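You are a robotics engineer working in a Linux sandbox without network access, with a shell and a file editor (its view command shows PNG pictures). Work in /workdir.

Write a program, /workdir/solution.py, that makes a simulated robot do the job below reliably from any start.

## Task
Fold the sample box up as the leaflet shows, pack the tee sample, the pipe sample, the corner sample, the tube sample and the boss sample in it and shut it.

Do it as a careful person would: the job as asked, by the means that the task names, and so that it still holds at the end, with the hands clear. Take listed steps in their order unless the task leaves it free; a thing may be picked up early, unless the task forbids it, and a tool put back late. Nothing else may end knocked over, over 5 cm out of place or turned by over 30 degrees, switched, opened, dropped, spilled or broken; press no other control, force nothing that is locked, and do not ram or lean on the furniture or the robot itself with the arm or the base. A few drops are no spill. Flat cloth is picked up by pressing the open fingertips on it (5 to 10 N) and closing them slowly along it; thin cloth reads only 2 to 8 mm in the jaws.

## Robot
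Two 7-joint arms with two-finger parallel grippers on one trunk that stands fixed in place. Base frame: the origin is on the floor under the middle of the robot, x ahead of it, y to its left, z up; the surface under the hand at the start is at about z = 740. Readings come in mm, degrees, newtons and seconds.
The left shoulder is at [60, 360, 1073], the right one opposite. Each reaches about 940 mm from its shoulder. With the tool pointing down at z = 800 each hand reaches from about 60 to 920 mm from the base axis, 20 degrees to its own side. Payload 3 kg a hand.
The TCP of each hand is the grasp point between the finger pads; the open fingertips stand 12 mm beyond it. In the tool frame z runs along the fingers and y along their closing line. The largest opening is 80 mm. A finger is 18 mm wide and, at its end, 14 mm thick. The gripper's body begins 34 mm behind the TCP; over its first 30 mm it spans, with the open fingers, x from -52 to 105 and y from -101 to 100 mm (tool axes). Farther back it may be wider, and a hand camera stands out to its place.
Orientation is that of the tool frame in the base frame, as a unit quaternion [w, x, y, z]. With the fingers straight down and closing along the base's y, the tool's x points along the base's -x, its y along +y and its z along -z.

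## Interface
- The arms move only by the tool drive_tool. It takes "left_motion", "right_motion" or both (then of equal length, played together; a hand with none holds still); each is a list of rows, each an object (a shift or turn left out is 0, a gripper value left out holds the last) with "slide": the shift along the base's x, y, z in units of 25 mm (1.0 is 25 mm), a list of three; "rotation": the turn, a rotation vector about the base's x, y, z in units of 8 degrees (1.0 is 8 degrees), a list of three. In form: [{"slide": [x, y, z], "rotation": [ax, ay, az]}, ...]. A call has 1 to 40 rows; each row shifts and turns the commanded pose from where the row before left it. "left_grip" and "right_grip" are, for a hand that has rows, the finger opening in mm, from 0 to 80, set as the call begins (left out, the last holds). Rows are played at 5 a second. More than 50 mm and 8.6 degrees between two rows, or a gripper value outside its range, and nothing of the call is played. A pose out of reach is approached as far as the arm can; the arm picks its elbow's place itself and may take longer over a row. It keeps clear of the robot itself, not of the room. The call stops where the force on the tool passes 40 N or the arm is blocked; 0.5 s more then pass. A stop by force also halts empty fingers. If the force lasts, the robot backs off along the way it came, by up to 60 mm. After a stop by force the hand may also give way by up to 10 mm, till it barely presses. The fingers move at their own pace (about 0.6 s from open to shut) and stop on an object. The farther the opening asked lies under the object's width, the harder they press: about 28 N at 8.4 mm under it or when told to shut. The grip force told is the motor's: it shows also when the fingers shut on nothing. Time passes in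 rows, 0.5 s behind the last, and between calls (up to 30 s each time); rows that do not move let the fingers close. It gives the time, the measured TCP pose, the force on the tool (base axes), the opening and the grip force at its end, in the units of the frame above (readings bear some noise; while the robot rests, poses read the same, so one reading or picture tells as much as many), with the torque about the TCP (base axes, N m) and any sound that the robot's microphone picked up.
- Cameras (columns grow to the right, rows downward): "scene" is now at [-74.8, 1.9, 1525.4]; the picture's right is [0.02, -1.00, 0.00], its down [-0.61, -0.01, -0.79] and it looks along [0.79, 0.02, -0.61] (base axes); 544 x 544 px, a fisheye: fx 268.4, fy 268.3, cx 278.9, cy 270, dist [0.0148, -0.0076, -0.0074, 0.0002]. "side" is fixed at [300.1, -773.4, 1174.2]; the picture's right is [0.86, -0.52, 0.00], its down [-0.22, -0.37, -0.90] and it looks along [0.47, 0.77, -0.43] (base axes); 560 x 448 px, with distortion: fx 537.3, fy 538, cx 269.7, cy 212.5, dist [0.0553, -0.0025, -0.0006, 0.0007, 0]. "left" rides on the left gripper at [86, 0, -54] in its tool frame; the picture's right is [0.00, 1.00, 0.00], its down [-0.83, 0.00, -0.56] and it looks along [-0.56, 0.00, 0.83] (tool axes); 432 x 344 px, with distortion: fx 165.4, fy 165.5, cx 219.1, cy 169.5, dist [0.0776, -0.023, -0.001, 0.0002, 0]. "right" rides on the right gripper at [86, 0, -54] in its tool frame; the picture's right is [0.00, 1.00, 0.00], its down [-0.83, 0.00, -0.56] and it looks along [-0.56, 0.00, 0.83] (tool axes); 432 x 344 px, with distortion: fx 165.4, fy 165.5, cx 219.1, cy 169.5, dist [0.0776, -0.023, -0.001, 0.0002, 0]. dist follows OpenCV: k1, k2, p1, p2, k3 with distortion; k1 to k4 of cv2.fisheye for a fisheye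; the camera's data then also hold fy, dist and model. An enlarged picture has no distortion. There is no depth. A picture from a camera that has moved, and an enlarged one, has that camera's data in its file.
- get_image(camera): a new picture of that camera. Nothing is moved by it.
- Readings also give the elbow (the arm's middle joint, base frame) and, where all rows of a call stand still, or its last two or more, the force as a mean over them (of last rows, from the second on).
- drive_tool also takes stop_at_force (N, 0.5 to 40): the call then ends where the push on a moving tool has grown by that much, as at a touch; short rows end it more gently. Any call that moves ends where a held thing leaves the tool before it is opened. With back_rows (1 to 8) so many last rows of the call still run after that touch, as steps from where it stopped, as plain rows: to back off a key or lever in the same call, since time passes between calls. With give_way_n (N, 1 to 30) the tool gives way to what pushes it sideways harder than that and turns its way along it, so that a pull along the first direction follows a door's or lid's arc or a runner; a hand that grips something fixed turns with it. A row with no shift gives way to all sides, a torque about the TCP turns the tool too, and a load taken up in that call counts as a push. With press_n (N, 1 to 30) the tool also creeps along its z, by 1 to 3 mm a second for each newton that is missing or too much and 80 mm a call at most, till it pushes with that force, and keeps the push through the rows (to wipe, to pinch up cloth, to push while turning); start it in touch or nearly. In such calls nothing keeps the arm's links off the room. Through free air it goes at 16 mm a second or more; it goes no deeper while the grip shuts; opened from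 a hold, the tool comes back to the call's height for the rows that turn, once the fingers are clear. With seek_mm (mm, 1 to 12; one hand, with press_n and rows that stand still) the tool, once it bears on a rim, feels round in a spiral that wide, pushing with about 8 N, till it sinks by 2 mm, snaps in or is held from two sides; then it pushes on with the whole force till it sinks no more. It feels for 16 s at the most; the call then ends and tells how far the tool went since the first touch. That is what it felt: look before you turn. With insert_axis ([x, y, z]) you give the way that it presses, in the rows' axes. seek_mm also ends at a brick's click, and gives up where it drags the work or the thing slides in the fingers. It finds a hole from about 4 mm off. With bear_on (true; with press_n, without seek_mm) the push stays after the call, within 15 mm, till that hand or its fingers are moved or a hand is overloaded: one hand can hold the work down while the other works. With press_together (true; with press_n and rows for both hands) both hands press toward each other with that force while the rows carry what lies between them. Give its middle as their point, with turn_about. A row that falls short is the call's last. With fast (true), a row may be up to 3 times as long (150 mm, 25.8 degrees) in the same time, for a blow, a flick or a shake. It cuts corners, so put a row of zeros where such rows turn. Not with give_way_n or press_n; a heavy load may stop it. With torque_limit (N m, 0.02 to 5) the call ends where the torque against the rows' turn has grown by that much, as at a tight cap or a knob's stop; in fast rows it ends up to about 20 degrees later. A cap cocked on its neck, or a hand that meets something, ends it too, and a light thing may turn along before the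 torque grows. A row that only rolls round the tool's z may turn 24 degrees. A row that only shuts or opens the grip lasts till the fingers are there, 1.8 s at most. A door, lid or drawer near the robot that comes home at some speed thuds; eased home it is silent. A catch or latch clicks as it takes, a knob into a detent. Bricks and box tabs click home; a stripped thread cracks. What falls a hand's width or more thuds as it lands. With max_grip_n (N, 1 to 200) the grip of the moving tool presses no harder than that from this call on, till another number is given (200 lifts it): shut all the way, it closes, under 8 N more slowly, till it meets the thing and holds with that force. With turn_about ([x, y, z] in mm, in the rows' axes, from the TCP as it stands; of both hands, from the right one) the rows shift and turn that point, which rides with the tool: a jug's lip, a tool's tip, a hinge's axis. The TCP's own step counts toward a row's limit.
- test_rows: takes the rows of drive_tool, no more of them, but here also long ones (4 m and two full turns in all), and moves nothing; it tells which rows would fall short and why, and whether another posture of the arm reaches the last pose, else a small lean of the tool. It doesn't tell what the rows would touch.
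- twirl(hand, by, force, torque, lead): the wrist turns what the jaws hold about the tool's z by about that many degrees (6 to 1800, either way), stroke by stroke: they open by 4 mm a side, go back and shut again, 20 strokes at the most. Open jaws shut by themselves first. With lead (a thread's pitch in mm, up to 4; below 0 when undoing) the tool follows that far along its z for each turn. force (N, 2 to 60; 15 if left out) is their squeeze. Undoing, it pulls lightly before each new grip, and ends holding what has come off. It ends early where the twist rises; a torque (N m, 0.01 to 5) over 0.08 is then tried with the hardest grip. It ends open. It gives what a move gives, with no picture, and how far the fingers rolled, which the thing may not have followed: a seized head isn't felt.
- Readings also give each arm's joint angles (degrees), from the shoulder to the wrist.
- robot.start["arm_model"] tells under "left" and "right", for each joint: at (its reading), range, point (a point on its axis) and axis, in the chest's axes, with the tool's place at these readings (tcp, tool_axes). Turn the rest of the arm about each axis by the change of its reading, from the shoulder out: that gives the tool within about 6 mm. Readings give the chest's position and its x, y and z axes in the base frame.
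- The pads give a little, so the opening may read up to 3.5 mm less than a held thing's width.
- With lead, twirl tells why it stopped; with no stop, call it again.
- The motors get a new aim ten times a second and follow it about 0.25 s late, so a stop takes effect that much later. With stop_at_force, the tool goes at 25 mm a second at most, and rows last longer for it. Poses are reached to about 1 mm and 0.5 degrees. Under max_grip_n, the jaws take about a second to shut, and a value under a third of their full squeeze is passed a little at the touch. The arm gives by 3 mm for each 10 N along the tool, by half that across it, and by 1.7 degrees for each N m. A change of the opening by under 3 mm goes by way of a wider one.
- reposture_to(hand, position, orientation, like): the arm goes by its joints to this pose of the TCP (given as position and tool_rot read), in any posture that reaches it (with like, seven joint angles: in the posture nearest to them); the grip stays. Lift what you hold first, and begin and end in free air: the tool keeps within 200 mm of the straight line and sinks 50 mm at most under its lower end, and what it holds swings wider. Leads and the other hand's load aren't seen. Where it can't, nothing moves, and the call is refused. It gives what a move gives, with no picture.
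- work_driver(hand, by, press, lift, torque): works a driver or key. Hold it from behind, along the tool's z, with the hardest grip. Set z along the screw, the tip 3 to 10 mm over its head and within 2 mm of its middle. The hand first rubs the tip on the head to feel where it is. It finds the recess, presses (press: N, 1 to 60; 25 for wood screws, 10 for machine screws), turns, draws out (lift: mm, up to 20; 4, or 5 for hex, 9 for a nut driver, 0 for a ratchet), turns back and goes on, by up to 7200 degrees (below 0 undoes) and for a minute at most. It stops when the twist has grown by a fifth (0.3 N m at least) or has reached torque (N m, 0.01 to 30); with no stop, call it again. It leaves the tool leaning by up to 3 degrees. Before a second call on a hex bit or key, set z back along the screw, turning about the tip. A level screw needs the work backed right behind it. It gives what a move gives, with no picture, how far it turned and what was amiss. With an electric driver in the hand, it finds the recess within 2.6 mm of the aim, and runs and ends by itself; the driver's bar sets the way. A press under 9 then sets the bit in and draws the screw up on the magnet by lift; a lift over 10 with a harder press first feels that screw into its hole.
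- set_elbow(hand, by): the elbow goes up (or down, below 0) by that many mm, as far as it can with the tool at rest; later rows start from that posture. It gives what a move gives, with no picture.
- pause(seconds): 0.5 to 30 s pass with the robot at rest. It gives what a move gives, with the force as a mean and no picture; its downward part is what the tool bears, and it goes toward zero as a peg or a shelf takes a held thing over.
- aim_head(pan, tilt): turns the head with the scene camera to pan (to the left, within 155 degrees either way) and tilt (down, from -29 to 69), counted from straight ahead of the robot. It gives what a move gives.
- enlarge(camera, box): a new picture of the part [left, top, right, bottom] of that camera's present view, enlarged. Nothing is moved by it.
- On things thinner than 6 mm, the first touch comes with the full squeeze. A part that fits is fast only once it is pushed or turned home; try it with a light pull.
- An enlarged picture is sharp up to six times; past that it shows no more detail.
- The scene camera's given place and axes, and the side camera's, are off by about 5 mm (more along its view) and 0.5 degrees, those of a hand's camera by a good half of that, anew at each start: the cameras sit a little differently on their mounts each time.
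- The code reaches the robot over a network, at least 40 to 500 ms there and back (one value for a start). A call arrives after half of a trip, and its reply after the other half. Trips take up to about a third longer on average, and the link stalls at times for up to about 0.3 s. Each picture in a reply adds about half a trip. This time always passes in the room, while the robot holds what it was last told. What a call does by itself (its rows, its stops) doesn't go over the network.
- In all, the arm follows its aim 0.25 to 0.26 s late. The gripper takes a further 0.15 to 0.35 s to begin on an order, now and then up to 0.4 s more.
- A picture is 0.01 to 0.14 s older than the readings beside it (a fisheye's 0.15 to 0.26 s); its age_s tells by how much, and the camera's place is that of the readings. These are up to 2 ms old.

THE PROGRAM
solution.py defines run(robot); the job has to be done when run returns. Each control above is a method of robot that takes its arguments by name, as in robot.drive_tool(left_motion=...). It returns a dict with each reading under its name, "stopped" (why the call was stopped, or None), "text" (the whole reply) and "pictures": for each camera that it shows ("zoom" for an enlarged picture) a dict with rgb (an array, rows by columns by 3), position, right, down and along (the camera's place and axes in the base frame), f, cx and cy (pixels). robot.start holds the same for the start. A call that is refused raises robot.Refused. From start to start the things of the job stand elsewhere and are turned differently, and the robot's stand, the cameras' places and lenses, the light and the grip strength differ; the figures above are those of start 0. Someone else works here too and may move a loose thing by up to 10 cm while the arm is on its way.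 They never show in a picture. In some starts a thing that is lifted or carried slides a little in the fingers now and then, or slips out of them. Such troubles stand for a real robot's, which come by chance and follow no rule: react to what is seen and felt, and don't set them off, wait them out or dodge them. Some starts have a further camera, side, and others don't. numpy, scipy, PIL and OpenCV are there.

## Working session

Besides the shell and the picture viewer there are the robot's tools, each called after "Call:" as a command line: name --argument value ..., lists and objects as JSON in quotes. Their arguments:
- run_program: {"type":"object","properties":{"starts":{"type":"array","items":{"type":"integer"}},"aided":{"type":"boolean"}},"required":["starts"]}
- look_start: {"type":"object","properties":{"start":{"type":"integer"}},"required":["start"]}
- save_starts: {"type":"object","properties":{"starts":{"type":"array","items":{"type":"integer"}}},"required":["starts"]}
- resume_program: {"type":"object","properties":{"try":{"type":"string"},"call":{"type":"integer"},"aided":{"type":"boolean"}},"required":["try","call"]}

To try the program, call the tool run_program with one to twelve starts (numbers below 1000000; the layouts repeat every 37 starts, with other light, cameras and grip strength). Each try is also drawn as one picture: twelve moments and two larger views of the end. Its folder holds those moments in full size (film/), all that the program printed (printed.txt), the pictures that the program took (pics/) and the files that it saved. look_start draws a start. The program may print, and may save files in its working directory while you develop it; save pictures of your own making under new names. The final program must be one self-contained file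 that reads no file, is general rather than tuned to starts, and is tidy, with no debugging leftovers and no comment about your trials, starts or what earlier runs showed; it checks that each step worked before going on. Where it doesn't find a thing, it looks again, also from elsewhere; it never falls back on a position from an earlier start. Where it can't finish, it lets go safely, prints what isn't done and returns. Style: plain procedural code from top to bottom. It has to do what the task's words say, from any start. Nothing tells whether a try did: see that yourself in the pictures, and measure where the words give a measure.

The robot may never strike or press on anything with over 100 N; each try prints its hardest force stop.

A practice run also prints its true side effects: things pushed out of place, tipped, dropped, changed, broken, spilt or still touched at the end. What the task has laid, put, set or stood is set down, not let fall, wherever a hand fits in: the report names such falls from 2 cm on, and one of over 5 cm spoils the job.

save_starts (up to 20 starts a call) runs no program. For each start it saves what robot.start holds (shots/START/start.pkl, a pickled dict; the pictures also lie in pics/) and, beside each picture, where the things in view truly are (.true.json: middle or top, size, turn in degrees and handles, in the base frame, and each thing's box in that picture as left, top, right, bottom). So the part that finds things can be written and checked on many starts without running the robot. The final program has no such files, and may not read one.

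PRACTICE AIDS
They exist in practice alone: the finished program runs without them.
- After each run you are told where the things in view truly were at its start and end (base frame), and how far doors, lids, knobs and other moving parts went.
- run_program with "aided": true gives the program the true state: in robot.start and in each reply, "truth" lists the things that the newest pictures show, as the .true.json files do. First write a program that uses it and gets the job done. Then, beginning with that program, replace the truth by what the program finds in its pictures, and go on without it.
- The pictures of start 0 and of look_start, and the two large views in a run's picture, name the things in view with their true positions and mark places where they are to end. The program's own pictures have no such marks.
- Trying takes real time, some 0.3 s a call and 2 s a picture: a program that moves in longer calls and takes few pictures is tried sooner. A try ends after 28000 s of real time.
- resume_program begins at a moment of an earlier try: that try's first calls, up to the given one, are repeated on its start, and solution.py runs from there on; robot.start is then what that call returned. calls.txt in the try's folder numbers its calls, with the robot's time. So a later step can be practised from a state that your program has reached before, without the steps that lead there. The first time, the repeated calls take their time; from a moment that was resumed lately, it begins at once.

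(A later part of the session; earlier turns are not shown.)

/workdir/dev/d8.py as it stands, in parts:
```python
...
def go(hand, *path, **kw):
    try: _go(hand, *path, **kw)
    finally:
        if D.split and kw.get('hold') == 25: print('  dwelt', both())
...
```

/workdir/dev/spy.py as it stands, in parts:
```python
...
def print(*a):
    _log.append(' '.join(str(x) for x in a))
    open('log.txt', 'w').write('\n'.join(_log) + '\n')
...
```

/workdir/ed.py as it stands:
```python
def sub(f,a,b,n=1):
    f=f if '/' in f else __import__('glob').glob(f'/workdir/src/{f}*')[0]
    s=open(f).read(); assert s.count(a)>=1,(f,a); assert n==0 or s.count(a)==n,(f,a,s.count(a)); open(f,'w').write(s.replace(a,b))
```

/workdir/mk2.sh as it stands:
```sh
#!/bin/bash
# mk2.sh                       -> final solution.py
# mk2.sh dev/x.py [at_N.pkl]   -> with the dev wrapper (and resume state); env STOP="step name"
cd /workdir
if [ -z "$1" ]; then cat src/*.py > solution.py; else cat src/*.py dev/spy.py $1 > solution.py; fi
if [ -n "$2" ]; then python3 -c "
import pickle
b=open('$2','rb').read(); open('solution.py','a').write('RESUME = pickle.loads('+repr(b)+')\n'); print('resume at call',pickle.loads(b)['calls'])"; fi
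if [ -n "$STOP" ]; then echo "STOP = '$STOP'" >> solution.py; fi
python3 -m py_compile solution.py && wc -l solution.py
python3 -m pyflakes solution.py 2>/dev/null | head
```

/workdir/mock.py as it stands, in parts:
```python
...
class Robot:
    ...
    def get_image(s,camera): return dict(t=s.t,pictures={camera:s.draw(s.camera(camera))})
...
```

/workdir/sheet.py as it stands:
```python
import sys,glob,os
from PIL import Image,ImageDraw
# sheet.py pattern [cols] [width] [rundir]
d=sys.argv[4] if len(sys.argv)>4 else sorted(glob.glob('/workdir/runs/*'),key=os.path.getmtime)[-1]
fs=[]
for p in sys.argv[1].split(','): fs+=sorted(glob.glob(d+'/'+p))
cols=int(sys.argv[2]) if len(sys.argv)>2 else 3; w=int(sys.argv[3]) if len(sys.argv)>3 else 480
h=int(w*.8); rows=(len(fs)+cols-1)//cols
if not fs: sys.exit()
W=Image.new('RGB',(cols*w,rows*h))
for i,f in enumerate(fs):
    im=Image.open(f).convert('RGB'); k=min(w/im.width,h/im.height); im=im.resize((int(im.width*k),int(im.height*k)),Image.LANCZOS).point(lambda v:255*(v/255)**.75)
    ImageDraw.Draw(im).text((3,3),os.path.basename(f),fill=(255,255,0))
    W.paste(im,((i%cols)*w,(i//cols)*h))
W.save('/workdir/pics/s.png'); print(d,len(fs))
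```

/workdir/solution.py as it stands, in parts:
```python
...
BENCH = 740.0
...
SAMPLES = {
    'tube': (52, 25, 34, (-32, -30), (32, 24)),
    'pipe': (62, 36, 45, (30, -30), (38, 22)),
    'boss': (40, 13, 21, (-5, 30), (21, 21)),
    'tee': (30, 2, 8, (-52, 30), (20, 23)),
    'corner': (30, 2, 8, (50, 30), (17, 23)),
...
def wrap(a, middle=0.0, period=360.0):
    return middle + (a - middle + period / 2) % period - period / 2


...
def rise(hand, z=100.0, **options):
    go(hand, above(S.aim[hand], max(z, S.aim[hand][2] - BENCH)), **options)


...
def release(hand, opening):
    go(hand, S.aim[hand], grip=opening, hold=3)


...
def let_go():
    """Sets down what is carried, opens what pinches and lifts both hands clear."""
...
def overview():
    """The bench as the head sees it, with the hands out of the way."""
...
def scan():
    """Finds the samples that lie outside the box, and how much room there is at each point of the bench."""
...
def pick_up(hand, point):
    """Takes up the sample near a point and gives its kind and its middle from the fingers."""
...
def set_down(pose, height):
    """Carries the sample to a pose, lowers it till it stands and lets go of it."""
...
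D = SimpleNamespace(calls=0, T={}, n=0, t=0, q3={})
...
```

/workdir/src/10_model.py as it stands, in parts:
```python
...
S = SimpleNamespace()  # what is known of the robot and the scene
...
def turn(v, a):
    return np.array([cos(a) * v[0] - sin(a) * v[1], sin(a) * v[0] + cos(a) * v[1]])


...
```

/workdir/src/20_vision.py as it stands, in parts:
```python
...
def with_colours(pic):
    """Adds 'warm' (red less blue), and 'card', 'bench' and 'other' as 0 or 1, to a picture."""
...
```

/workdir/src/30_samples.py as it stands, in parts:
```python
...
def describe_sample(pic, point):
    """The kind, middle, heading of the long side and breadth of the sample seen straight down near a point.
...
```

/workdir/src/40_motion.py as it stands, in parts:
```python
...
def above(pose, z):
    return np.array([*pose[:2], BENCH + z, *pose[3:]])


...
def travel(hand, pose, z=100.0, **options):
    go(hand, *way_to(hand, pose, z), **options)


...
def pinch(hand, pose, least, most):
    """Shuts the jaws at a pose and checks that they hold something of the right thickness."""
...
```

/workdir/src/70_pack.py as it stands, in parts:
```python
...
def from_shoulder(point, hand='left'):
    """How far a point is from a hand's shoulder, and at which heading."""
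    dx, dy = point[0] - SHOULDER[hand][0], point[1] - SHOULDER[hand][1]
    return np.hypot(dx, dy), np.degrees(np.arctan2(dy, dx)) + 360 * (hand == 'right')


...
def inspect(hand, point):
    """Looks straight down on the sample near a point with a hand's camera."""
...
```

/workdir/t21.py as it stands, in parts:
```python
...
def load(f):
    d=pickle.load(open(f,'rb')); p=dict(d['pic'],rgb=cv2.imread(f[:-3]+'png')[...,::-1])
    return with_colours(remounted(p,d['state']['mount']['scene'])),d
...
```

Call:
run_program --starts '[121,114,119,122]' --aided true

```text
start 121: the program ran to its end; ended at 1354 s after 571 calls; force stops 0; side effects: none; picture: runs/081_start121/film.png
truly, at the start (base frame, mm): sample box middle [580.0, -180.0, 741.0], turned -178.0 degrees; tee sample middle [473.0, 99.0, 755.0], turned 21.0 degrees; sample box inside top [580.0, -182.0, 743.0], turned -178.0 degrees; pipe sample middle [426.0, 270.0, 755.0], turned 73.0 degrees; corner sample middle [703.0, 52.0, 755.0], turned 73.0 degrees; tube sample middle [616.0, 116.0, 755.0], turned -82.0 degrees; boss sample middle [539.0, 154.0, 754.0], turned 12.0 degrees; sample box right side middle [463.0, -185.0, 741.0], turned to 0.0 degrees (shut 90.0, open 0.0); sample box right back ear middle [468.0, -292.0, 741.0], turned to 0.0 degrees (shut 90.0, open 0.0); sample box back wall middle [584.0, -288.0, 741.0], turned to -0.0 degrees (shut 90.0, open 0.0); sample box right front ear middle [458.0, -78.0, 741.0], turned to -0.0 degrees (shut 90.0, open 0.0); sample box front wall middle [575.0, -73.0, 741.0], turned to -0.0 degrees (shut 90.0, open 0.0); sample box right lid wing middle [482.0, -397.0, 741.0], turned to 0.0 degrees (shut 90.0,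 open 0.0); sample box wall top middle [574.0, -44.0, 741.0], turned to -0.0 degrees (shut 90.0, open 0.0); sample box lid middle [589.0, -390.0, 741.0], turned to 0.0 degrees (shut 90.0, open 0.0); sample box inner wall middle [573.0, -16.0, 741.0], turned to -0.0 degrees (shut 90.0, open 0.0)
truly, at the end (base frame, mm): sample box middle [453.0, 21.0, 741.0], turned 180.0 degrees
truly, parts that move: sample box right side turns from 90 (shut) to 0 (open) degrees: 0 at the start, 0 to 142.3 on the way, 89.2 at the end; sample box right back ear turns from 90 (shut) to 0 (open) degrees: 0 at the start, -16.9 to 155.3 on the way, 89.6 at the end; sample box back wall turns from 90 (shut) to 0 (open) degrees: -0 at the start, -1 to 90.5 on the way, 87.5 at the end; sample box right front ear turns from 90 (shut) to 0 (open) degrees: -0 at the start, -16.9 to 155.2 on the way, 89.6 at the end; sample box front wall turns from 90 (shut) to 0 (open) degrees: -0 at the start, -1.8 to 90.9 on the way, 89.6 at the end; sample box right lid wing turns from 90 (shut) to 0 (open) degrees: 0 at the start, 0 to 160.3 on the way, 92.2 at the end; sample box wall top turns from 90 (shut) to 0 (open) degrees: -0 at the start, -0.1 to 89.7 on the way, 78.7 at the end; sample box lid turns from 90 (shut) to 0 (open) degrees: 0 at the start, -0.9 to 92.4 on the way, 92.4 at the end

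start 114: the program ran to its end; ended at 1257 s after 558 calls; force stops 0; side effects: none; picture: runs/081_start114/film.png
truly, at the start (base frame, mm): sample box middle [625.0, -304.0, 741.0], turned -179.0 degrees; tee sample middle [511.0, 68.0, 755.0], turned -11.0 degrees; sample box inside top [625.0, -306.0, 743.0], turned -179.0 degrees; pipe sample middle [721.0, 168.0, 755.0], turned -43.0 degrees; corner sample middle [592.0, 18.0, 755.0], turned -5.0 degrees; tube sample middle [435.0, 1.0, 755.0], turned -98.0 degrees; boss sample middle [642.0, 137.0, 754.0], turned -4.0 degrees; sample box right front ear middle [507.0, -199.0, 741.0], turned to -0.0 degrees (shut 90.0, open 0.0); sample box right side middle [508.0, -306.0, 741.0], turned to 0.0 degrees (shut 90.0, open 0.0); sample box front wall middle [624.0, -197.0, 741.0], turned to -0.0 degrees (shut 90.0, open 0.0); sample box wall top middle [623.0, -168.0, 741.0], turned to -0.0 degrees (shut 90.0, open 0.0); sample box inner wall middle [623.0, -140.0, 741.0], turned to -0.0 degrees (shut 90.0, open 0.0); sample box right back ear middle [510.0, -413.0, 741.0], turned to 0.0 degrees (shut 90.0, open 0.0); sample box back wall middle [627.0, -412.0, 741.0], turned to -0.0 degrees (shut 90.0, open 0.0); sample box left front ear middle [741.0, -195.0, 741.0], turned to -0.0 degrees (shut 90.0, open 0.0); sample box left side middle [743.0, -302.0, 741.0], turned to 0.0 degrees (shut 90.0, open 0.0)
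truly, at the end (base frame, mm): sample box middle [506.0, 37.0, 741.0], turned -179.0 degrees
truly, parts that move: sample box right front ear turns from 90 (shut) to 0 (open) degrees: -0 at the start, -13.3 to 154.8 on the way, 89.6 at the end; sample box right side turns from 90 (shut) to 0 (open) degrees: 0 at the start, 0 to 141 on the way, 89.3 at the end; sample box front wall turns from 90 (shut) to 0 (open) degrees: -0 at the start, -0 to 90.8 on the way, 89.5 at the end; sample box wall top turns from 90 (shut) to 0 (open) degrees: -0 at the start, -0.2 to 97 on the way, 81.7 at the end; sample box inner wall turns from 90 (shut) to 0 (open) degrees: -0 at the start, -0 to 108.4 on the way, 97.4 at the end; sample box right back ear turns from 90 (shut) to 0 (open) degrees: 0 at the start, -13.3 to 155.5 on the way, 89.6 at the end; sample box back wall turns from 90 (shut) to 0 (open) degrees: -0 at the start, -1.6 to 90.5 on the way, 87.5 at the end; sample box left front ear turns from 90 (shut) to 0 (open) degrees: -0 at the start, -20 to 155 on the way, 89.6 at the end

start 119: the program ran to its end; ended at 1182 s after 567 calls; force stops 0; side effects: none; picture: runs/081_start119/film.png
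truly, at the start (base frame, mm): sample box middle [617.0, -108.0, 741.0], turned -152.0 degrees; tee sample middle [569.0, 293.0, 755.0], turned 105.0 degrees; sample box inside top [617.0, -110.0, 743.0], turned -152.0 degrees; pipe sample middle [870.0, 105.0, 755.0], turned 86.0 degrees; corner sample middle [801.0, 279.0, 755.0], turned 107.0 degrees; tube sample middle [731.0, 193.0, 755.0], turned 90.0 degrees; boss sample middle [598.0, 130.0, 754.0], turned -25.0 degrees; sample box right side middle [513.0, -163.0, 741.0], turned to 0.0 degrees (shut 90.0, open 0.0); sample box right front ear middle [463.0, -68.0, 741.0], turned to -0.0 degrees (shut 90.0, open 0.0); sample box front wall middle [567.0, -13.0, 741.0], turned to -0.0 degrees (shut 90.0, open 0.0); sample box right back ear middle [563.0, -257.0, 741.0], turned to 0.0 degrees (shut 90.0, open 0.0); sample box back wall middle [667.0, -203.0, 741.0], turned to -0.0 degrees (shut 90.0, open 0.0); sample box wall top middle [553.0, 12.0, 741.0], turned to -0.0 degrees (shut 90.0, open 0.0); sample box inner wall middle [540.0, 37.0, 741.0], turned to -0.0 degrees (shut 90.0, open 0.0); sample box left side middle [720.0, -54.0, 741.0], turned to 0.0 degrees (shut 90.0, open 0.0); sample box left front ear middle [670.0, 41.0, 741.0], turned to -0.0 degrees (shut 90.0, open 0.0)
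truly, at the end (base frame, mm): sample box middle [551.0, 19.0, 741.0], turned -179.0 degrees
truly, parts that move: sample box right side turns from 90 (shut) to 0 (open) degrees: 0 at the start, 0 to 140.7 on the way, 89.2 at the end; sample box right front ear turns from 90 (shut) to 0 (open) degrees: -0 at the start, -12.6 to 155.5 on the way, 89.6 at the end; sample box front wall turns from 90 (shut) to 0 (open) degrees: -0 at the start, -0.6 to 90.9 on the way, 89.5 at the end; sample box right back ear turns from 90 (shut) to 0 (open) degrees: 0 at the start, -12.6 to 156.1 on the way, 89.6 at the end; sample box back wall turns from 90 (shut) to 0 (open) degrees: -0 at the start, -1.1 to 90.5 on the way, 87.5 at the end; sample box wall top turns from 90 (shut) to 0 (open) degrees: -0 at the start, -0.2 to 97.7 on the way, 81.7 at the end; sample box inner wall turns from 90 (shut) to 0 (open) degrees: -0 at the start, -0 to 109.9 on the way, 97.4 at the end; sample box left side turns from 90 (shut) to 0 (open) degrees: 0 at the start, 0 to 142.3 on the way, 90.1 at the end

start 122: the program ran to its end; ended at 1239 s after 615 calls; force stops 0; side effects: none; picture: runs/081_start122/film.png
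truly, at the start (base frame, mm): sample box middle [663.0, -128.0, 741.0], turned -169.0 degrees; tee sample middle [593.0, 220.0, 755.0], turned 122.0 degrees; sample box inside top [663.0, -129.0, 743.0], turned -169.0 degrees; pipe sample middle [604.0, 100.0, 755.0], turned 138.0 degrees; corner sample middle [726.0, 157.0, 755.0], turned -55.0 degrees; tube sample middle [789.0, 94.0, 755.0], turned 98.0 degrees; boss sample middle [590.0, 329.0, 754.0], turned 9.0 degrees; sample box right side middle [548.0, -150.0, 741.0], turned to 0.0 degrees (shut 90.0, open 0.0); sample box back wall middle [683.0, -233.0, 741.0], turned to -0.0 degrees (shut 90.0, open 0.0); sample box right back ear middle [568.0, -255.0, 741.0], turned to 0.0 degrees (shut 90.0, open 0.0); sample box front wall middle [643.0, -22.0, 741.0], turned to -0.0 degrees (shut 90.0, open 0.0); sample box right front ear middle [528.0, -44.0, 741.0], turned to -0.0 degrees (shut 90.0, open 0.0); sample box left side middle [778.0, -106.0, 741.0], turned to 0.0 degrees (shut 90.0, open 0.0); sample box lid middle [702.0, -333.0, 741.0], turned to 0.0 degrees (shut 90.0, open 0.0); sample box right lid wing middle [598.0, -357.0, 741.0], turned to 0.0 degrees (shut 90.0, open 0.0); sample box wall top middle [637.0, 6.0, 741.0], turned to -0.0 degrees (shut 90.0, open 0.0)
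truly, at the end (base frame, mm): sample box middle [605.0, 19.0, 741.0], turned 180.0 degrees; tee sample middle [760.0, 314.0, 755.0], turned 90.0 degrees; sample box inside top [605.0, 17.0, 743.0], turned 180.0 degrees; pipe sample middle [635.0, -11.0, 758.0], turned 137.0 degrees; corner sample middle [642.0, 48.0, 758.0], turned -90.0 degrees; tube sample middle [723.0, 300.0, 763.0], turned 121.0 degrees; boss sample middle [601.0, 50.0, 757.0], turned 0.0 degrees; sample box wall top middle [606.0, 97.0, 793.0], turned to 82.1 degrees (shut 90.0, open 0.0); sample box inner wall middle [606.0, 93.0, 768.0], turned to 97.0 degrees (shut 90.0, open 0.0); sample box left back ear middle [668.0, -60.0, 767.0], turned to 89.9 degrees (shut 90.0, open 0.0); sample box right back ear middle [542.0, -60.0, 768.0], turned to 89.9 degrees (shut 90.0, open 0.0); sample box left side middle [697.0, 18.0, 767.0], turned to 90.2 degrees (shut 90.0, open 0.0); sample box right side middle [513.0, 19.0, 767.0], turned to 88.8 degrees (shut 90.0, open 0.0); sample box front wall middle [606.0, 100.0, 767.0], turned to 89.5 degrees (shut 90.0, open 0.0); sample box left front ear middle [668.0, 97.0, 767.0], turned to 89.6 degrees (shut 90.0, open 0.0); sample box right front ear middle [543.0, 97.0, 768.0], turned to 89.6 degrees (shut 90.0, open 0.0)
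truly, parts that move: sample box right side turns from 90 (shut) to 0 (open) degrees: 0 at the start, 0 to 140.5 on the way, 88.8 at the end; sample box back wall turns from 90 (shut) to 0 (open) degrees: -0 at the start, -1 to 8.8 on the way, 3.4 at the end; sample box right back ear turns from 90 (shut) to 0 (open) degrees: 0 at the start, -12.1 to 154.6 on the way, 89.9 at the end; sample box front wall turns from 90 (shut) to 0 (open) degrees: -0 at the start, -0 to 90.7 on the way, 89.5 at the end; sample box right front ear turns from 90 (shut) to 0 (open) degrees: -0 at the start, -12.2 to 155.3 on the way, 89.6 at the end; sample box left side turns from 90 (shut) to 0 (open) degrees: 0 at the start, 0 to 143.1 on the way, 90.2 at the end; sample box lid turns from 90 (shut) to 0 (open) degrees: 0 at the start, -0.8 to 15.4 on the way, 0.2 at the end; sample box right lid wing turns from 90 (shut) to 0 (open) degrees: 0 at the start, 0 to 157.8 on the way, 91.9 at the end
```

```bash
cd /workdir; for d in runs/081_start1{21,14,19}; do echo == $d; sed -n '/## shutting/,$p' $d/log.txt | sed -E 's/ns=.* i=100//; s/ \(the readings.*//' | cut -c1-150; done; echo == 122; sed -n '/## folding the back/,$p' runs/081_start122/log.txt | sed -E 's/ns=.* i=100//; s/ \(the readings.*//; s/; the commanded.*//' | cut -c1-170; cat runs/081_start122/raised.txt | head
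```

```text
== runs/081_start121
## shutting the lid call 492 t=1208
   [492] shut False  b=4 f=55 fw=98 nw=93 || fw=90 iw=100 lbe=90 lfe=90 ls=90 rbe=90 rfe=90 rs=89 wt=79
   [498] box [452.  20.  -0.] err [-1.3  0.4 -0.1] 0.83 b=4/4
shutting the lid: forced tuck
   [544] shut False  b=86 f=54 fw=98 nw=93 l=84 || 
   [570] shut True  b=87 f=54 fw=98 nw=93 l=90 || 
The box is folded, packed and shut.
t=1352
== runs/081_start114
## shutting the lid call 482 t=1127
   [482] shut False  b=4 f=55 fw=98 nw=91 || fw=90 iw=97 lbe=90 lfe=90 ls=90 rbe=90 rfe=90 rs=89 wt=82
   [488] box [505.  21.   1.] err [-1.3  1.7 -0.4] 0.83 b=4/4
shutting the lid: forced at 68
   [531] shut False  b=49 f=53 fw=98 nw=92 l=32 || 
   [557] shut True  b=88 f=53 fw=98 nw=92 l=90 || 
The box is folded, packed and shut.
t=1255
== runs/081_start119
## shutting the lid call 473 t=1037
   [473] shut False  b=7 f=53 fw=98 nw=91 || fw=90 iw=97 lbe=90 lfe=90 ls=90 rbe=91 rfe=90 rs=89 wt=82
   [479] box [550.  18.   0.] err [-1.2 -0.8  0.2] 0.85 b=7/6
shutting the lid: forced at 90
   [507] reposture_to left [ -22.  -25.   -8.  153.   -4.   52. -117.]
   [509] shut False  b=25 f=53 fw=98 nw=91 l=5 || lf=46 rlw=90
   [515] box [550.  19.   0.] err [-1.1 -0.2  0.5] 0.78 b=29/28
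   [563] drive_tool left [-150.   46.  122.  151.  -42.   66.  -87.]
   [564] reposture_to left [ -29.  -25.   -1.  153.   -0.   52. -120.]
   [566] shut True  b=90 f=45 fw=92 nw=90 l=90 || 
The box is folded, packed and shut.
t=1182
== 122
## folding the back wall up call 264 t=582
   [268] box [ 604. -109.    0.] err [0.4 0.8 0. ] 0.87 b=1/-0
   [279] box [602.  20.  -0.] err [-0.4  0.9 -0.1] 0.86 b=0/-0
   [297] reposture_to right [  3.  12.   2. 130.  -1.  38. -84.]
   [302] box [602.  20.  -0.] err [-0.1  0.3 -0. ] 0.84 b=2/1
## creasing the flap call 302 t=675
   [306] box [602.  20.  -0.] err [-0.   0.2 -0.1] 0.87 b=2/1 f=0/1
   [328] box [603.  20.   0.] err [-0.2  1.1  0. ] 0.81 b=2/2 f=54/55
## creasing the far wing call 328 t=735
   [332] box [603.  20.  -0.] err [-0.2  1.2 -0.1] 0.81 b=2/2 fw=0/0
   [354] box [603.  19.  -0.] err [ 0.5  1.3 -0.1] 0.83 b=3/3 fw=98/97
## creasing the near wing call 354 t=803
   [358] box [604.  19.  -0.] err [ 0.5  1.3 -0.1] 0.85 b=3/3 nw=0/0
   [374] box [606.  20.  -0.] err [ 0.6  0.8 -0.1] 0.86 b=4/3 nw=92/92
## packing the samples call 374 t=857
   [378] box [606.  20.  -0.] err [ 0.7  0.6 -0.1] 0.83 b=4/3
   [378] packed [] area 0
       fw=90 iw=97 lbe=90 lfe=90 ls=90 rbe=90 rfe=90 rs=89 wt=82 lidz -740.0
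   [381] scan tee[746. 310.]e15 pipe[676. 280.]e18 corner[670. 354.]e7 pipe[632. 260.]e30 boss[578. 324.]e13 5
   [384] inspect boss is boss err [-1.3 -1. ] -1 tilt 0
   [399] box [606.  20.  -0.] err [ 0.6  0.6 -0.1] 0.85 b=4/3
   [399] packed ['boss'] area 1533
   [402] scan tee[746. 310.]e15 pipe[676. 280.]e18 corner[670. 354.]e7 pipe[630. 266.]e30 4
   [408] inspect pipe is pipe err [-2.   0.8] 0 tilt 0
   [423] box [606.  20.  -0.] err [ 0.8  0.8 -0.1] 0.82 b=4/3
   [423] packed ['boss', 'pipe'] area 3304
   [426] scan tee[746. 310.]e15 tube[702. 290.]e24 corner[670. 354.]e7 3
   [429] inspect corner is corner err [-0.5  1. ] 0 tilt 0
   [444] box [606.  20.  -0.] err [ 0.8  0.7 -0.1] 0.78 b=4/3
   [444] packed ['boss', 'pipe', 'corner'] area 4955
   [447] scan tee[746. 310.]e15 tube[702. 290.]e24 2
   !! inspect [453]: Trouble no sample lies there
packing the samples: no sample lies there
   [461] box [606.  20.  -0.] err [ 0.6  0.8 -0.1] 0.87 b=4/3
   [461] packed ['boss', 'pipe', 'corner'] area 5046
   [464] scan tee[746. 310.]e15 tube[702. 290.]e24 2
   !! inspect [467]: Trouble no sample lies there
packing the samples: no sample lies there
   [475] box [606.  20.  -0.] err [ 0.8  0.7 -0.1] 0.83 b=4/3
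   [475] packed ['boss', 'pipe', 'corner'] area 5009
   [478] scan tee[746. 310.]e15 tube[702. 290.]e24 2
   !! inspect [484]: Trouble no sample lies there
packing the samples: no sample lies there
   [492] box [606.  20.  -0.] err [ 0.6  0.6 -0.1] 0.80 b=4/3
   [492] packed ['boss', 'pipe', 'corner'] area 4982
   [494] reposture_to left [ -36.  -25.    6.  154.    2.   51. -122.]
   [496] scan tee[746. 310.]e15 tube[702. 290.]e24 2
   !! inspect [499]: Trouble no sample lies there
packing the samples: no sample lies there
   [506] box [606.  20.  -0.] err [ 0.7  0.7 -0.1] 0.83 b=4/3
   [506] packed ['boss', 'pipe', 'corner'] area 5020
   [509] scan tee[746. 310.]e15 tube[702. 290.]e24 2
   !! inspect [515]: Trouble no sample lies there
packing the samples: no sample lies there
   [522] box [606.  20.  -0.] err [ 0.6  1.1 -0.1] 0.83 b=4/3
   [522] packed ['boss', 'pipe', 'corner'] area 5079
   [525] scan tee[746. 310.]e15 tube[702. 290.]e24 2
   !! inspect [528]: Trouble no sample lies there
packing the samples: no sample lies there
   [535] box [606.  20.  -0.] err [ 0.7  1.  -0.1] 0.80 b=4/3
   [535] packed ['boss', 'pipe', 'corner'] area 5063
   [537] reposture_to left [ -35.  -25.    5.  153.    3.   52. -122.]
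   [538] reposture_to right [ -36.  -25.    6.  154.    3.   51. -122.]
   [540] scan tee[746. 310.]e15 tube[702. 290.]e24 2
   !! inspect [546]: Trouble no sample lies there
packing the samples: no sample lies there
   [553] box [606.  20.  -0.] err [ 0.5  0.5 -0.1] 0.83 b=4/3
   [553] packed ['boss', 'pipe', 'corner'] area 5022
   [556] scan tee[746. 310.]e15 tube[702. 290.]e24 2
   !! inspect [559]: Trouble no sample lies there
packing the samples: no sample lies there
   [566] box [606.  20.  -0.] err [ 0.8  0.8 -0.1] 0.82 b=4/3
   [566] packed ['boss', 'pipe', 'corner'] area 5101
   [569] scan tee[746. 310.]e15 tube[702. 290.]e24 2
   !! inspect [575]: Trouble no sample lies there
packing the samples: no sample lies there
   [582] box [606.  20.  -0.] err [ 0.6  0.5 -0.1] 0.83 b=4/3
   [582] packed ['boss', 'pipe', 'corner'] area 5064
   [584] reposture_to left [ -22.  -26.   -8.  154.   -5.   51. -116.]
   [586] scan tee[746. 310.]e15 tube[702. 290.]e24 2
   !! inspect [589]: Trouble no sample lies there
packing the samples: no sample lies there
   [596] box [606.  20.  -0.] err [ 0.5  0.8 -0.1] 0.84 b=4/3
   [596] packed ['boss', 'pipe', 'corner'] area 5070
   [599] scan tee[746. 310.]e15 tube[702. 290.]e24 2
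   !! inspect [605]: Trouble no sample lies there
packing the samples: no sample lies there
   [612] box [605.  20.  -0.] err [ 0.4  1.  -0.1] 0.83 b=4/3
   [612] packed ['boss', 'pipe', 'corner'] area 5091
Not done: packing the samples, and the steps after it.
t=1239
[288] back=90 0.053
[288] back=0 0.524
```

```bash
cd /workdir && cp -r src old/src_081; python3 - <<'E'
import pickle
d=pickle.load(open('runs/081_start122/p0288_right.pkl','rb'))
for k,v in d['truth'].items(): print(k,{a:b for a,b in v.items() if a in('centre','now','tilt')})
E
sed -n '/## making room/,/## folding the first/p' runs/081_start122/log.txt | sed -E 's/; the commanded.*//' | cut -c1-170; ls runs/081_start122/p04[45]*png; python3 sheet.py 'p0288_right.png,p0447_scenez.png,p0453_leftz.png,p0467_leftz.png' 4 480 runs/081_start122
```

```text
sample box {'centre': [602.0, 19.0, 743.0], 'tilt': 1}
tee sample {'centre': [760.0, 314.0, 755.0], 'tilt': 0}
inside {}
pipe sample {'centre': [659.0, 272.0, 755.0], 'tilt': 0}
corner sample {'centre': [674.0, 359.0, 755.0], 'tilt': 0}
tube sample {'centre': [723.0, 300.0, 763.0], 'tilt': 90}
boss sample {'centre': [590.0, 329.0, 754.0], 'tilt': 0}
inner wall {'centre': [602.0, 95.0, 768.0], 'now': 97.6}
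front wall {'centre': [602.0, 101.0, 767.0], 'now': 90.2}
lid flap {'centre': [602.0, -9.0, 962.0], 'now': 2.7}
wall top {'centre': [602.0, 98.0, 793.0], 'now': 82.9}
right front ear {'centre': [539.0, 98.0, 768.0], 'now': 89.8}
left front ear {'centre': [664.0, 98.0, 767.0], 'now': 89.8}
lid {'centre': [602.0, -39.0, 869.0], 'now': 15.4}
right side {'centre': [510.0, 20.0, 769.0], 'now': 88.9}
left side {'centre': [693.0, 20.0, 769.0], 'now': 90.4}
## making room call 13 t=23
   [15] reposture_to right [ -28.  -25.   -2.  153.   -1.   52. -119.]
   [17] scan tube[784.  94.]e6 corner[722. 160.]e5 pipe[614. 100.]e10 tee[582. 216.]e12 boss[578. 324.]e13 5
   [20] inspect tube is tube err [-1.   0.9] -0 tilt 0
   [25] stopped in row 12 (left hand): the held thing left the tool
making room: stopped in row 12 (left hand): the held thing left the tool
   [30] scan corner[722. 160.]e5 tube[734. 234.]e13 pipe[614. 100.]e10 tee[582. 216.]e12 boss[578. 324.]e13 5
   [36] inspect boss is tube err [-0.3  0.3] 90 tilt 90
making room: the left jaws read 29.7 mm
   [45] reposture_to left [ -20.  -25.  -10.  154.   -6.   51. -116.]
   [47] scan corner[722. 160.]e5 tube[732. 232.]e10 pipe[614. 100.]e10 tee[582. 216.]e12 boss[578. 324.]e13 5
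   [50] inspect pipe is pipe err [-3.   1.5] 0 tilt 0
   [63] scan corner[722. 160.]e5 tube[732. 232.]e10 pipe[670. 276.]e11 tee[582. 216.]e12 boss[578. 324.]e13 5
   [66] inspect tee is tee err [-1.6 -0.9] 0 tilt 0
   [79] scan tee[750. 312.]e11 corner[722. 160.]e5 tube[736. 234.]e14 pipe[670. 278.]e12 boss[578. 324.]e13 5
   [82] inspect corner is corner err [0.4 1.3] 1 tilt 0
   [95] scan tee[746. 310.]e15 pipe[674. 278.]e16 corner[672. 354.]e6 pipe[628. 264.]e32 boss[578. 324.]e13 5
## folding the first side up call 95 t=164
runs/081_start122/p0442_right.png
runs/081_start122/p0444_right.png
runs/081_start122/p0446_scene.png
runs/081_start122/p0447_scenez.png
runs/081_start122/p0449_left.png
runs/081_start122/p0450_leftz.png
runs/081_start122/p0452_left.png
runs/081_start122/p0453_leftz.png
runs/081_start122/p0459_right.png
runs/081_start122 4
```

View /workdir/pics/s.png

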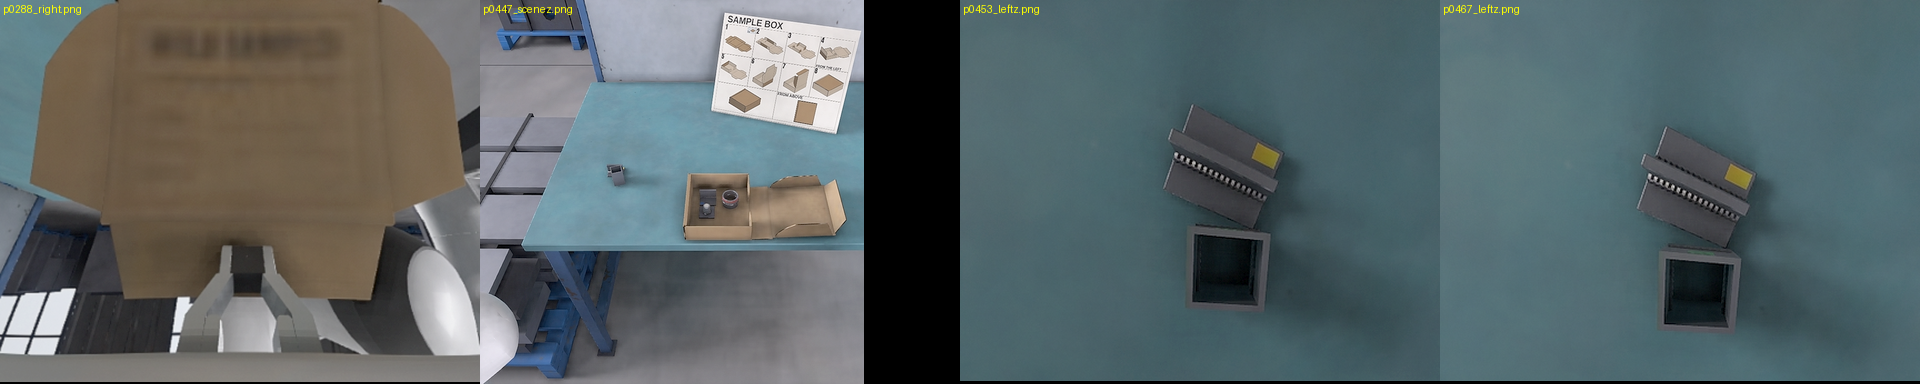

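```bash
cd /workdir && cat > t23.py <<'E'
import glob,pickle,sys,collections
exec(open('t15.py').read().split("if __name__")[0])
_r=cv2.minAreaRect; last={}
def rect(h):
    r=_r(h); last['s']=r[1]; return r
cv2.minAreaRect=rect
stats=collections.defaultdict(list); odd=[]
for f in sorted(glob.glob('runs/0[678]*/p*_leftz.pkl')+glob.glob('runs/0[678]*/p*_rightz.pkl')):
    d=pickle.load(open(f,'rb')); T={k[:-7]:v for k,v in d['truth'].items() if k.endswith(' sample')}
    if not T: continue
    p=with_colours(dict(d['pic'],rgb=cv2.imread(f[:-3]+'png')[...,::-1]))
    pt=np.array(p['position'][:2])
    k=min(T,key=lambda k:np.linalg.norm(T[k]['centre'][:2]-pt)); c=np.array(T[k]['centre'][:2])
    near=min([np.linalg.norm(c-v['centre'][:2]) for kk,v in T.items() if kk!=k]+[999])
    try: r=describe_sample(p,pt)
    except Trouble: odd.append((f[5:-4],k,'none',round(near),round(np.linalg.norm(c-pt)))); continue
    L=max(last['s'])/2
    if r[0]==k and not T[k].get('tilt'): stats[k].append((L,np.linalg.norm(r[1]-c)))
    else: odd.append((f[5:-4],k,r[0],T[k].get('tilt'),round(L),round(r[3]),(r[1]-c).round(),round(r[2]),round(near)))
for k,v in stats.items(): v=np.array(v); print(k,len(v),'long',v[:,0].min().round(),v[:,0].max().round(),'err max',v[:,1].max().round(1))
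for o in odd: print(*o)
E
python3 t23.py 2>&1 | tail -50
```

```text
069_start13/p0041_rightz corner none 116 312
069_start13/p0052_rightz corner none 116 252
069_start13/p0063_leftz corner none 116 147
069_start13/p0110_leftz pipe none 177 165
069_start13/p0142_rightz tube none 110 399
069_start13/p0153_leftz tube none 110 268
069_start13/p0164_leftz tube none 110 267
069_start13/p0174_leftz tube none 110 269
069_start13/p0184_leftz tube none 110 267
069_start13/p0195_leftz tube none 110 267
069_start36/p0043_rightz tee none 98 344
069_start36/p0054_rightz tee none 98 235
069_start36/p0083_rightz tee none 119 321
069_start36/p0094_leftz tee none 119 222
069_start36/p0105_leftz tee none 119 213
069_start36/p0153_rightz corner none 77 443
069_start36/p0164_rightz corner unknown 0 82 20 [ 116. -315.] 90 77
069_start36/p0167_rightz corner none 77 338
069_start36/p0178_leftz corner none 77 288
069_start6/p0023_leftz tee none 79 420
069_start6/p0051_leftz tee none 79 272
069_start6/p0062_leftz tee none 79 143
069_start6/p0091_leftz tee none 126 128
069_start6/p0120_leftz tee none 178 113
069_start6/p0131_leftz tube none 231 214
069_start6/p0143_leftz tee unknown 0 120 13 [ -72. -261.] 90 178
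069_start6/p0146_leftz tee none 178 271
069_start6/p0175_leftz corner none 77 477
069_start6/p0186_leftz corner none 77 336
069_start6/p0198_leftz tube unknown 0 120 20 [  56. -201.] 90 132
069_start6/p0201_leftz tube none 132 208
081_start122/p0033_leftz tube boss 90 39 39 [-5. -1.] 100 72
081_start122/p0036_leftz tube boss 90 39 38 [-0.  0.] 100 72
081_start122/p0450_leftz tube unknown 90 65 47 [14. 10.] 18 40
081_start122/p0453_leftz tube none 40 16
081_start122/p0467_leftz tee none 40 14
081_start122/p0481_leftz tube unknown 90 64 47 [13. 10.] 18 40
081_start122/p0484_leftz tube none 40 16
081_start122/p0499_leftz tee none 40 15
081_start122/p0512_leftz tube unknown 90 66 47 [14. 10.] 18 40
081_start122/p0515_leftz tube none 40 18
081_start122/p0528_leftz tee none 40 14
081_start122/p0543_leftz tube unknown 90 66 47 [14. 10.] 18 40
081_start122/p0546_leftz tube none 40 19
081_start122/p0559_leftz tee none 40 15
081_start122/p0572_leftz tube unknown 90 64 47 [13. 10.] 18 40
081_start122/p0575_leftz tube none 40 16
081_start122/p0589_leftz tee none 40 17
081_start122/p0602_leftz tube unknown 90 66 47 [15. 10.] 18 40
081_start122/p0605_leftz tube none 40 18
```

```bash
cd /workdir && python3 t23.py 2>&1 | grep -v '069_\|081_start122' | head -30
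```

```text
tube 180 long 52.0 58.0 err max 8.2
boss 223 long 38.0 43.0 err max 6.6
pipe 183 long 46.0 53.0 err max 9.7
tee 195 long 49.0 120.0 err max 282.3
corner 259 long 49.0 55.0 err max 9.4
063_start31/p0037_leftz pipe none 187 69
```

```bash
cd /workdir && python3 - <<'E'
from ed import sub
sub('30', "if 600 < cv2.contourArea(hull) / 4 < 3400]", "if 600 < cv2.contourArea(hull) / 4 < 7000]")
sub('30', """    inside = cv2.fillConvexPoly(np.zeros_like(mask), hull, 1) > 0
""", """    inside = cv2.fillConvexPoly(np.zeros_like(mask), hull, 1) > 0
    if max(sides) / 2 > 63:  # samples that touch: the nearer end of their row is to be taken
        along, across = turn(np.argwhere(inside & (mask > 0)).T / 2 - 60, -heading)
        end = min(along.min() + 18, along.max() - 18, key=abs)
        across = across[np.abs(along - end) < 14]
        return 'unknown', point + turn((end, (across.min() + across.max()) / 2), heading), heading, np.ptp(across)
""")
sub('70', """    kind, middle, heading, breadth = inspect(hand, point)
    distance, way = from_shoulder(middle, hand)
""", """    kind, middle, heading, breadth = inspect(hand, point)
    if any(np.linalg.norm(middle - other) < 10 for other in S.missed):  # a tipped sample may look like another kind
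        kind = 'unknown'
    distance, way = from_shoulder(middle, hand)
""")
sub('70', """    travel(hand, above(pose, 44), 85, grip=opening)
    go(hand, pose, mm=5, hold=1, stop_at_force=8)
    pinch(hand, pose, least, most)
""", """    travel(hand, above(pose, 54), 85, grip=opening)
    S.missed.append(middle)
    go(hand, pose, mm=5, hold=1, stop_at_force=8)
    pinch(hand, pose, least, most)
    S.missed.pop()
""")
sub('90', "S.carrier, S.carried, S.packing, S.packed = None, None, None, []", "S.carrier, S.carried, S.packing, S.packed, S.missed = None, None, None, [], []")
sub('90', "'making room', 14)", "'making room', 18)")
sub('90', "'packing the samples', 14)", "'packing the samples', 18)")
E
sed -i "s#for f in sorted(glob.glob('runs/0\[678\]\*/p\*_leftz.pkl')+glob.glob('runs/0\[678\]\*/p\*_rightz.pkl')):#for f in [f for f in sorted(glob.glob('runs/0[678]*/p*_leftz.pkl')+glob.glob('runs/0[678]*/p*_rightz.pkl')) if '069_' not in f]:#" t23.py; python3 t23.py 2>&1 | head -20; ls runs/081_start122/at_*; cat dev/d8.py | tail -22
```

```text
tube 176 long 52.0 58.0 err max 8.2
boss 219 long 38.0 43.0 err max 6.6
pipe 180 long 46.0 53.0 err max 9.7
tee 187 long 49.0 55.0 err max 6.5
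corner 254 long 49.0 55.0 err max 9.4
063_start31/p0037_leftz pipe none 187 69
081_start122/p0033_leftz tube boss 90 39 39 [-5. -1.] 100 72
081_start122/p0036_leftz tube boss 90 39 38 [-0.  0.] 100 72
081_start122/p0450_leftz tube unknown 90 65 39 [1. 2.] 18 40
081_start122/p0453_leftz tube unknown 90 87 39 [-8. -4.] 16 40
081_start122/p0467_leftz tee unknown 0 90 50 [3. 2.] 16 40
081_start122/p0481_leftz tube unknown 90 64 39 [1. 1.] 18 40
081_start122/p0484_leftz tube unknown 90 87 39 [-7. -4.] 16 40
081_start122/p0499_leftz tee unknown 0 90 50 [3. 2.] 15 40
081_start122/p0512_leftz tube unknown 90 66 39 [1. 1.] 18 40
081_start122/p0515_leftz tube unknown 90 88 50 [40. 16.] 16 40
081_start122/p0528_leftz tee unknown 0 90 50 [3. 2.] 16 40
081_start122/p0543_leftz tube unknown 90 66 39 [1. 1.] 18 40
081_start122/p0546_leftz tube unknown 90 88 50 [40. 16.] 16 40
081_start122/p0559_leftz tee unknown 0 90 50 [4. 2.] 16 40
runs/081_start122/at_0001.pkl
runs/081_start122/at_0013.pkl
runs/081_start122/at_0095.pkl
runs/081_start122/at_0136.pkl
runs/081_start122/at_0171.pkl
runs/081_start122/at_0201.pkl
runs/081_start122/at_0235.pkl
runs/081_start122/at_0264.pkl
runs/081_start122/at_0302.pkl
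runs/081_start122/at_0328.pkl
runs/081_start122/at_0354.pkl
runs/081_start122/at_0374.pkl
def fold_over(*a, **kw):
    D.split = a[3] > 50
    try: _fold(*a, **kw)
    finally: D.split = False
_until2 = until
def until(done, act, what, tries=4):
    if what == 'making room':
        scan()
        p = max(S.loose, key=lambda p: from_shoulder(p)[0] - 1000 * (from_shoulder(p, 'right')[0] > 835))
        if from_shoulder(p, 'right')[0] < 850:
            x, y, room = S.room
            d = from_shoulder(p, 'right')[0]
            ok = (np.abs(from_shoulder((x, y), 'right')[0] - d - 18) < 6) & (room > 42) & (y > -200)
            best = np.where(ok, y, np.inf).argmin(); spot = np.array([x.flat[best], y.flat[best]])
            print('dev: put', p, 'to', spot, from_shoulder(spot)[0], from_shoulder(spot, 'right')[0])
            if from_shoulder(spot)[0] > 850:
                try:
                    _, off = pick_up('right', p); pose = S.carried
                    sw = from_shoulder(spot, 'right')[1] - from_shoulder(pose, 'right')[1]
                    set_down(np.array([*(spot - turn(off, pose[3] + sw)), pose[2], pose[3] + sw, *turn(pose[4:], sw)]), pose[2] - BENCH + 38)
                except Trouble as e: print('dev:', e); let_go()
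    _until2(done, act, what, tries)
```

```bash
cd /workdir; cp dev/d15.py dev/d18.py && cat >> dev/d18.py <<'E'

TRACE = set()
_until2 = until
def poses():
    S.robot.get_image(camera='scene')
    print('   dev:', ' '.join(f"{k[:-7]}{np.round(v['centre'])}t{v.get('tilt')}" for k, v in D.T.items() if k.endswith(' sample')))
def until(done, act, what, tries=4):
    if what == 'folding the first side up':
        scan()
        pts = list(S.loose)
        for p in pts[2:]:
            try:
                kind, middle, heading, breadth = inspect('left', p)
                middle = middle + turn((0, 12 * (kind == 'corner')), heading)
                heading = wrap(heading, 90, 180)
                pose = np.array([*middle, BENCH + 17, heading, *turn((-42, 0), heading)])
                travel('left', above(pose, 60), 100, grip=SAMPLES[kind][0]); go('left', pose, mm=5, stop_at_force=8)
                pinch('left', pose, 2, 60); go('left', above(pose, 80), mm=12)
                over = np.array([*middle, BENCH + 80, heading, *turn((36, 0), heading)])
                go('left', over, deg=5); go('left', above(over, 54), mm=5, stop_at_force=5, may_stop=True)
                release('left', 76); rise('left', 120); go('left', np.array([*S.aim['left'][:4], 0, 0]))
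            except Exception as e: print('dev:', e); let_go()
        try:
            k0, m0, h0, b0 = inspect('left', pts[0])
            _, off = pick_up('left', pts[1]); pose = S.carried
            spot = m0 + turn((0, -46), 0)
            set_down(np.array([*spot, pose[2], 90, 0, 0]), 70)
        except Exception as e: print('dev:', e); let_go()
        overview(); poses(); S.missed = []
        _until2(room_made, move_aside, 'making room again', 18)
    if what == 'shutting the lid': overview(); poses()
    _until2(done, act, what, tries)
E
./mk2.sh && python3 mock.py 2; awk 'length>120' solution.py; ./mk2.sh dev/d18.py
```

```text
1277 solution.py
The box is folded, packed and shut.
mock time 19
1453 solution.py
```

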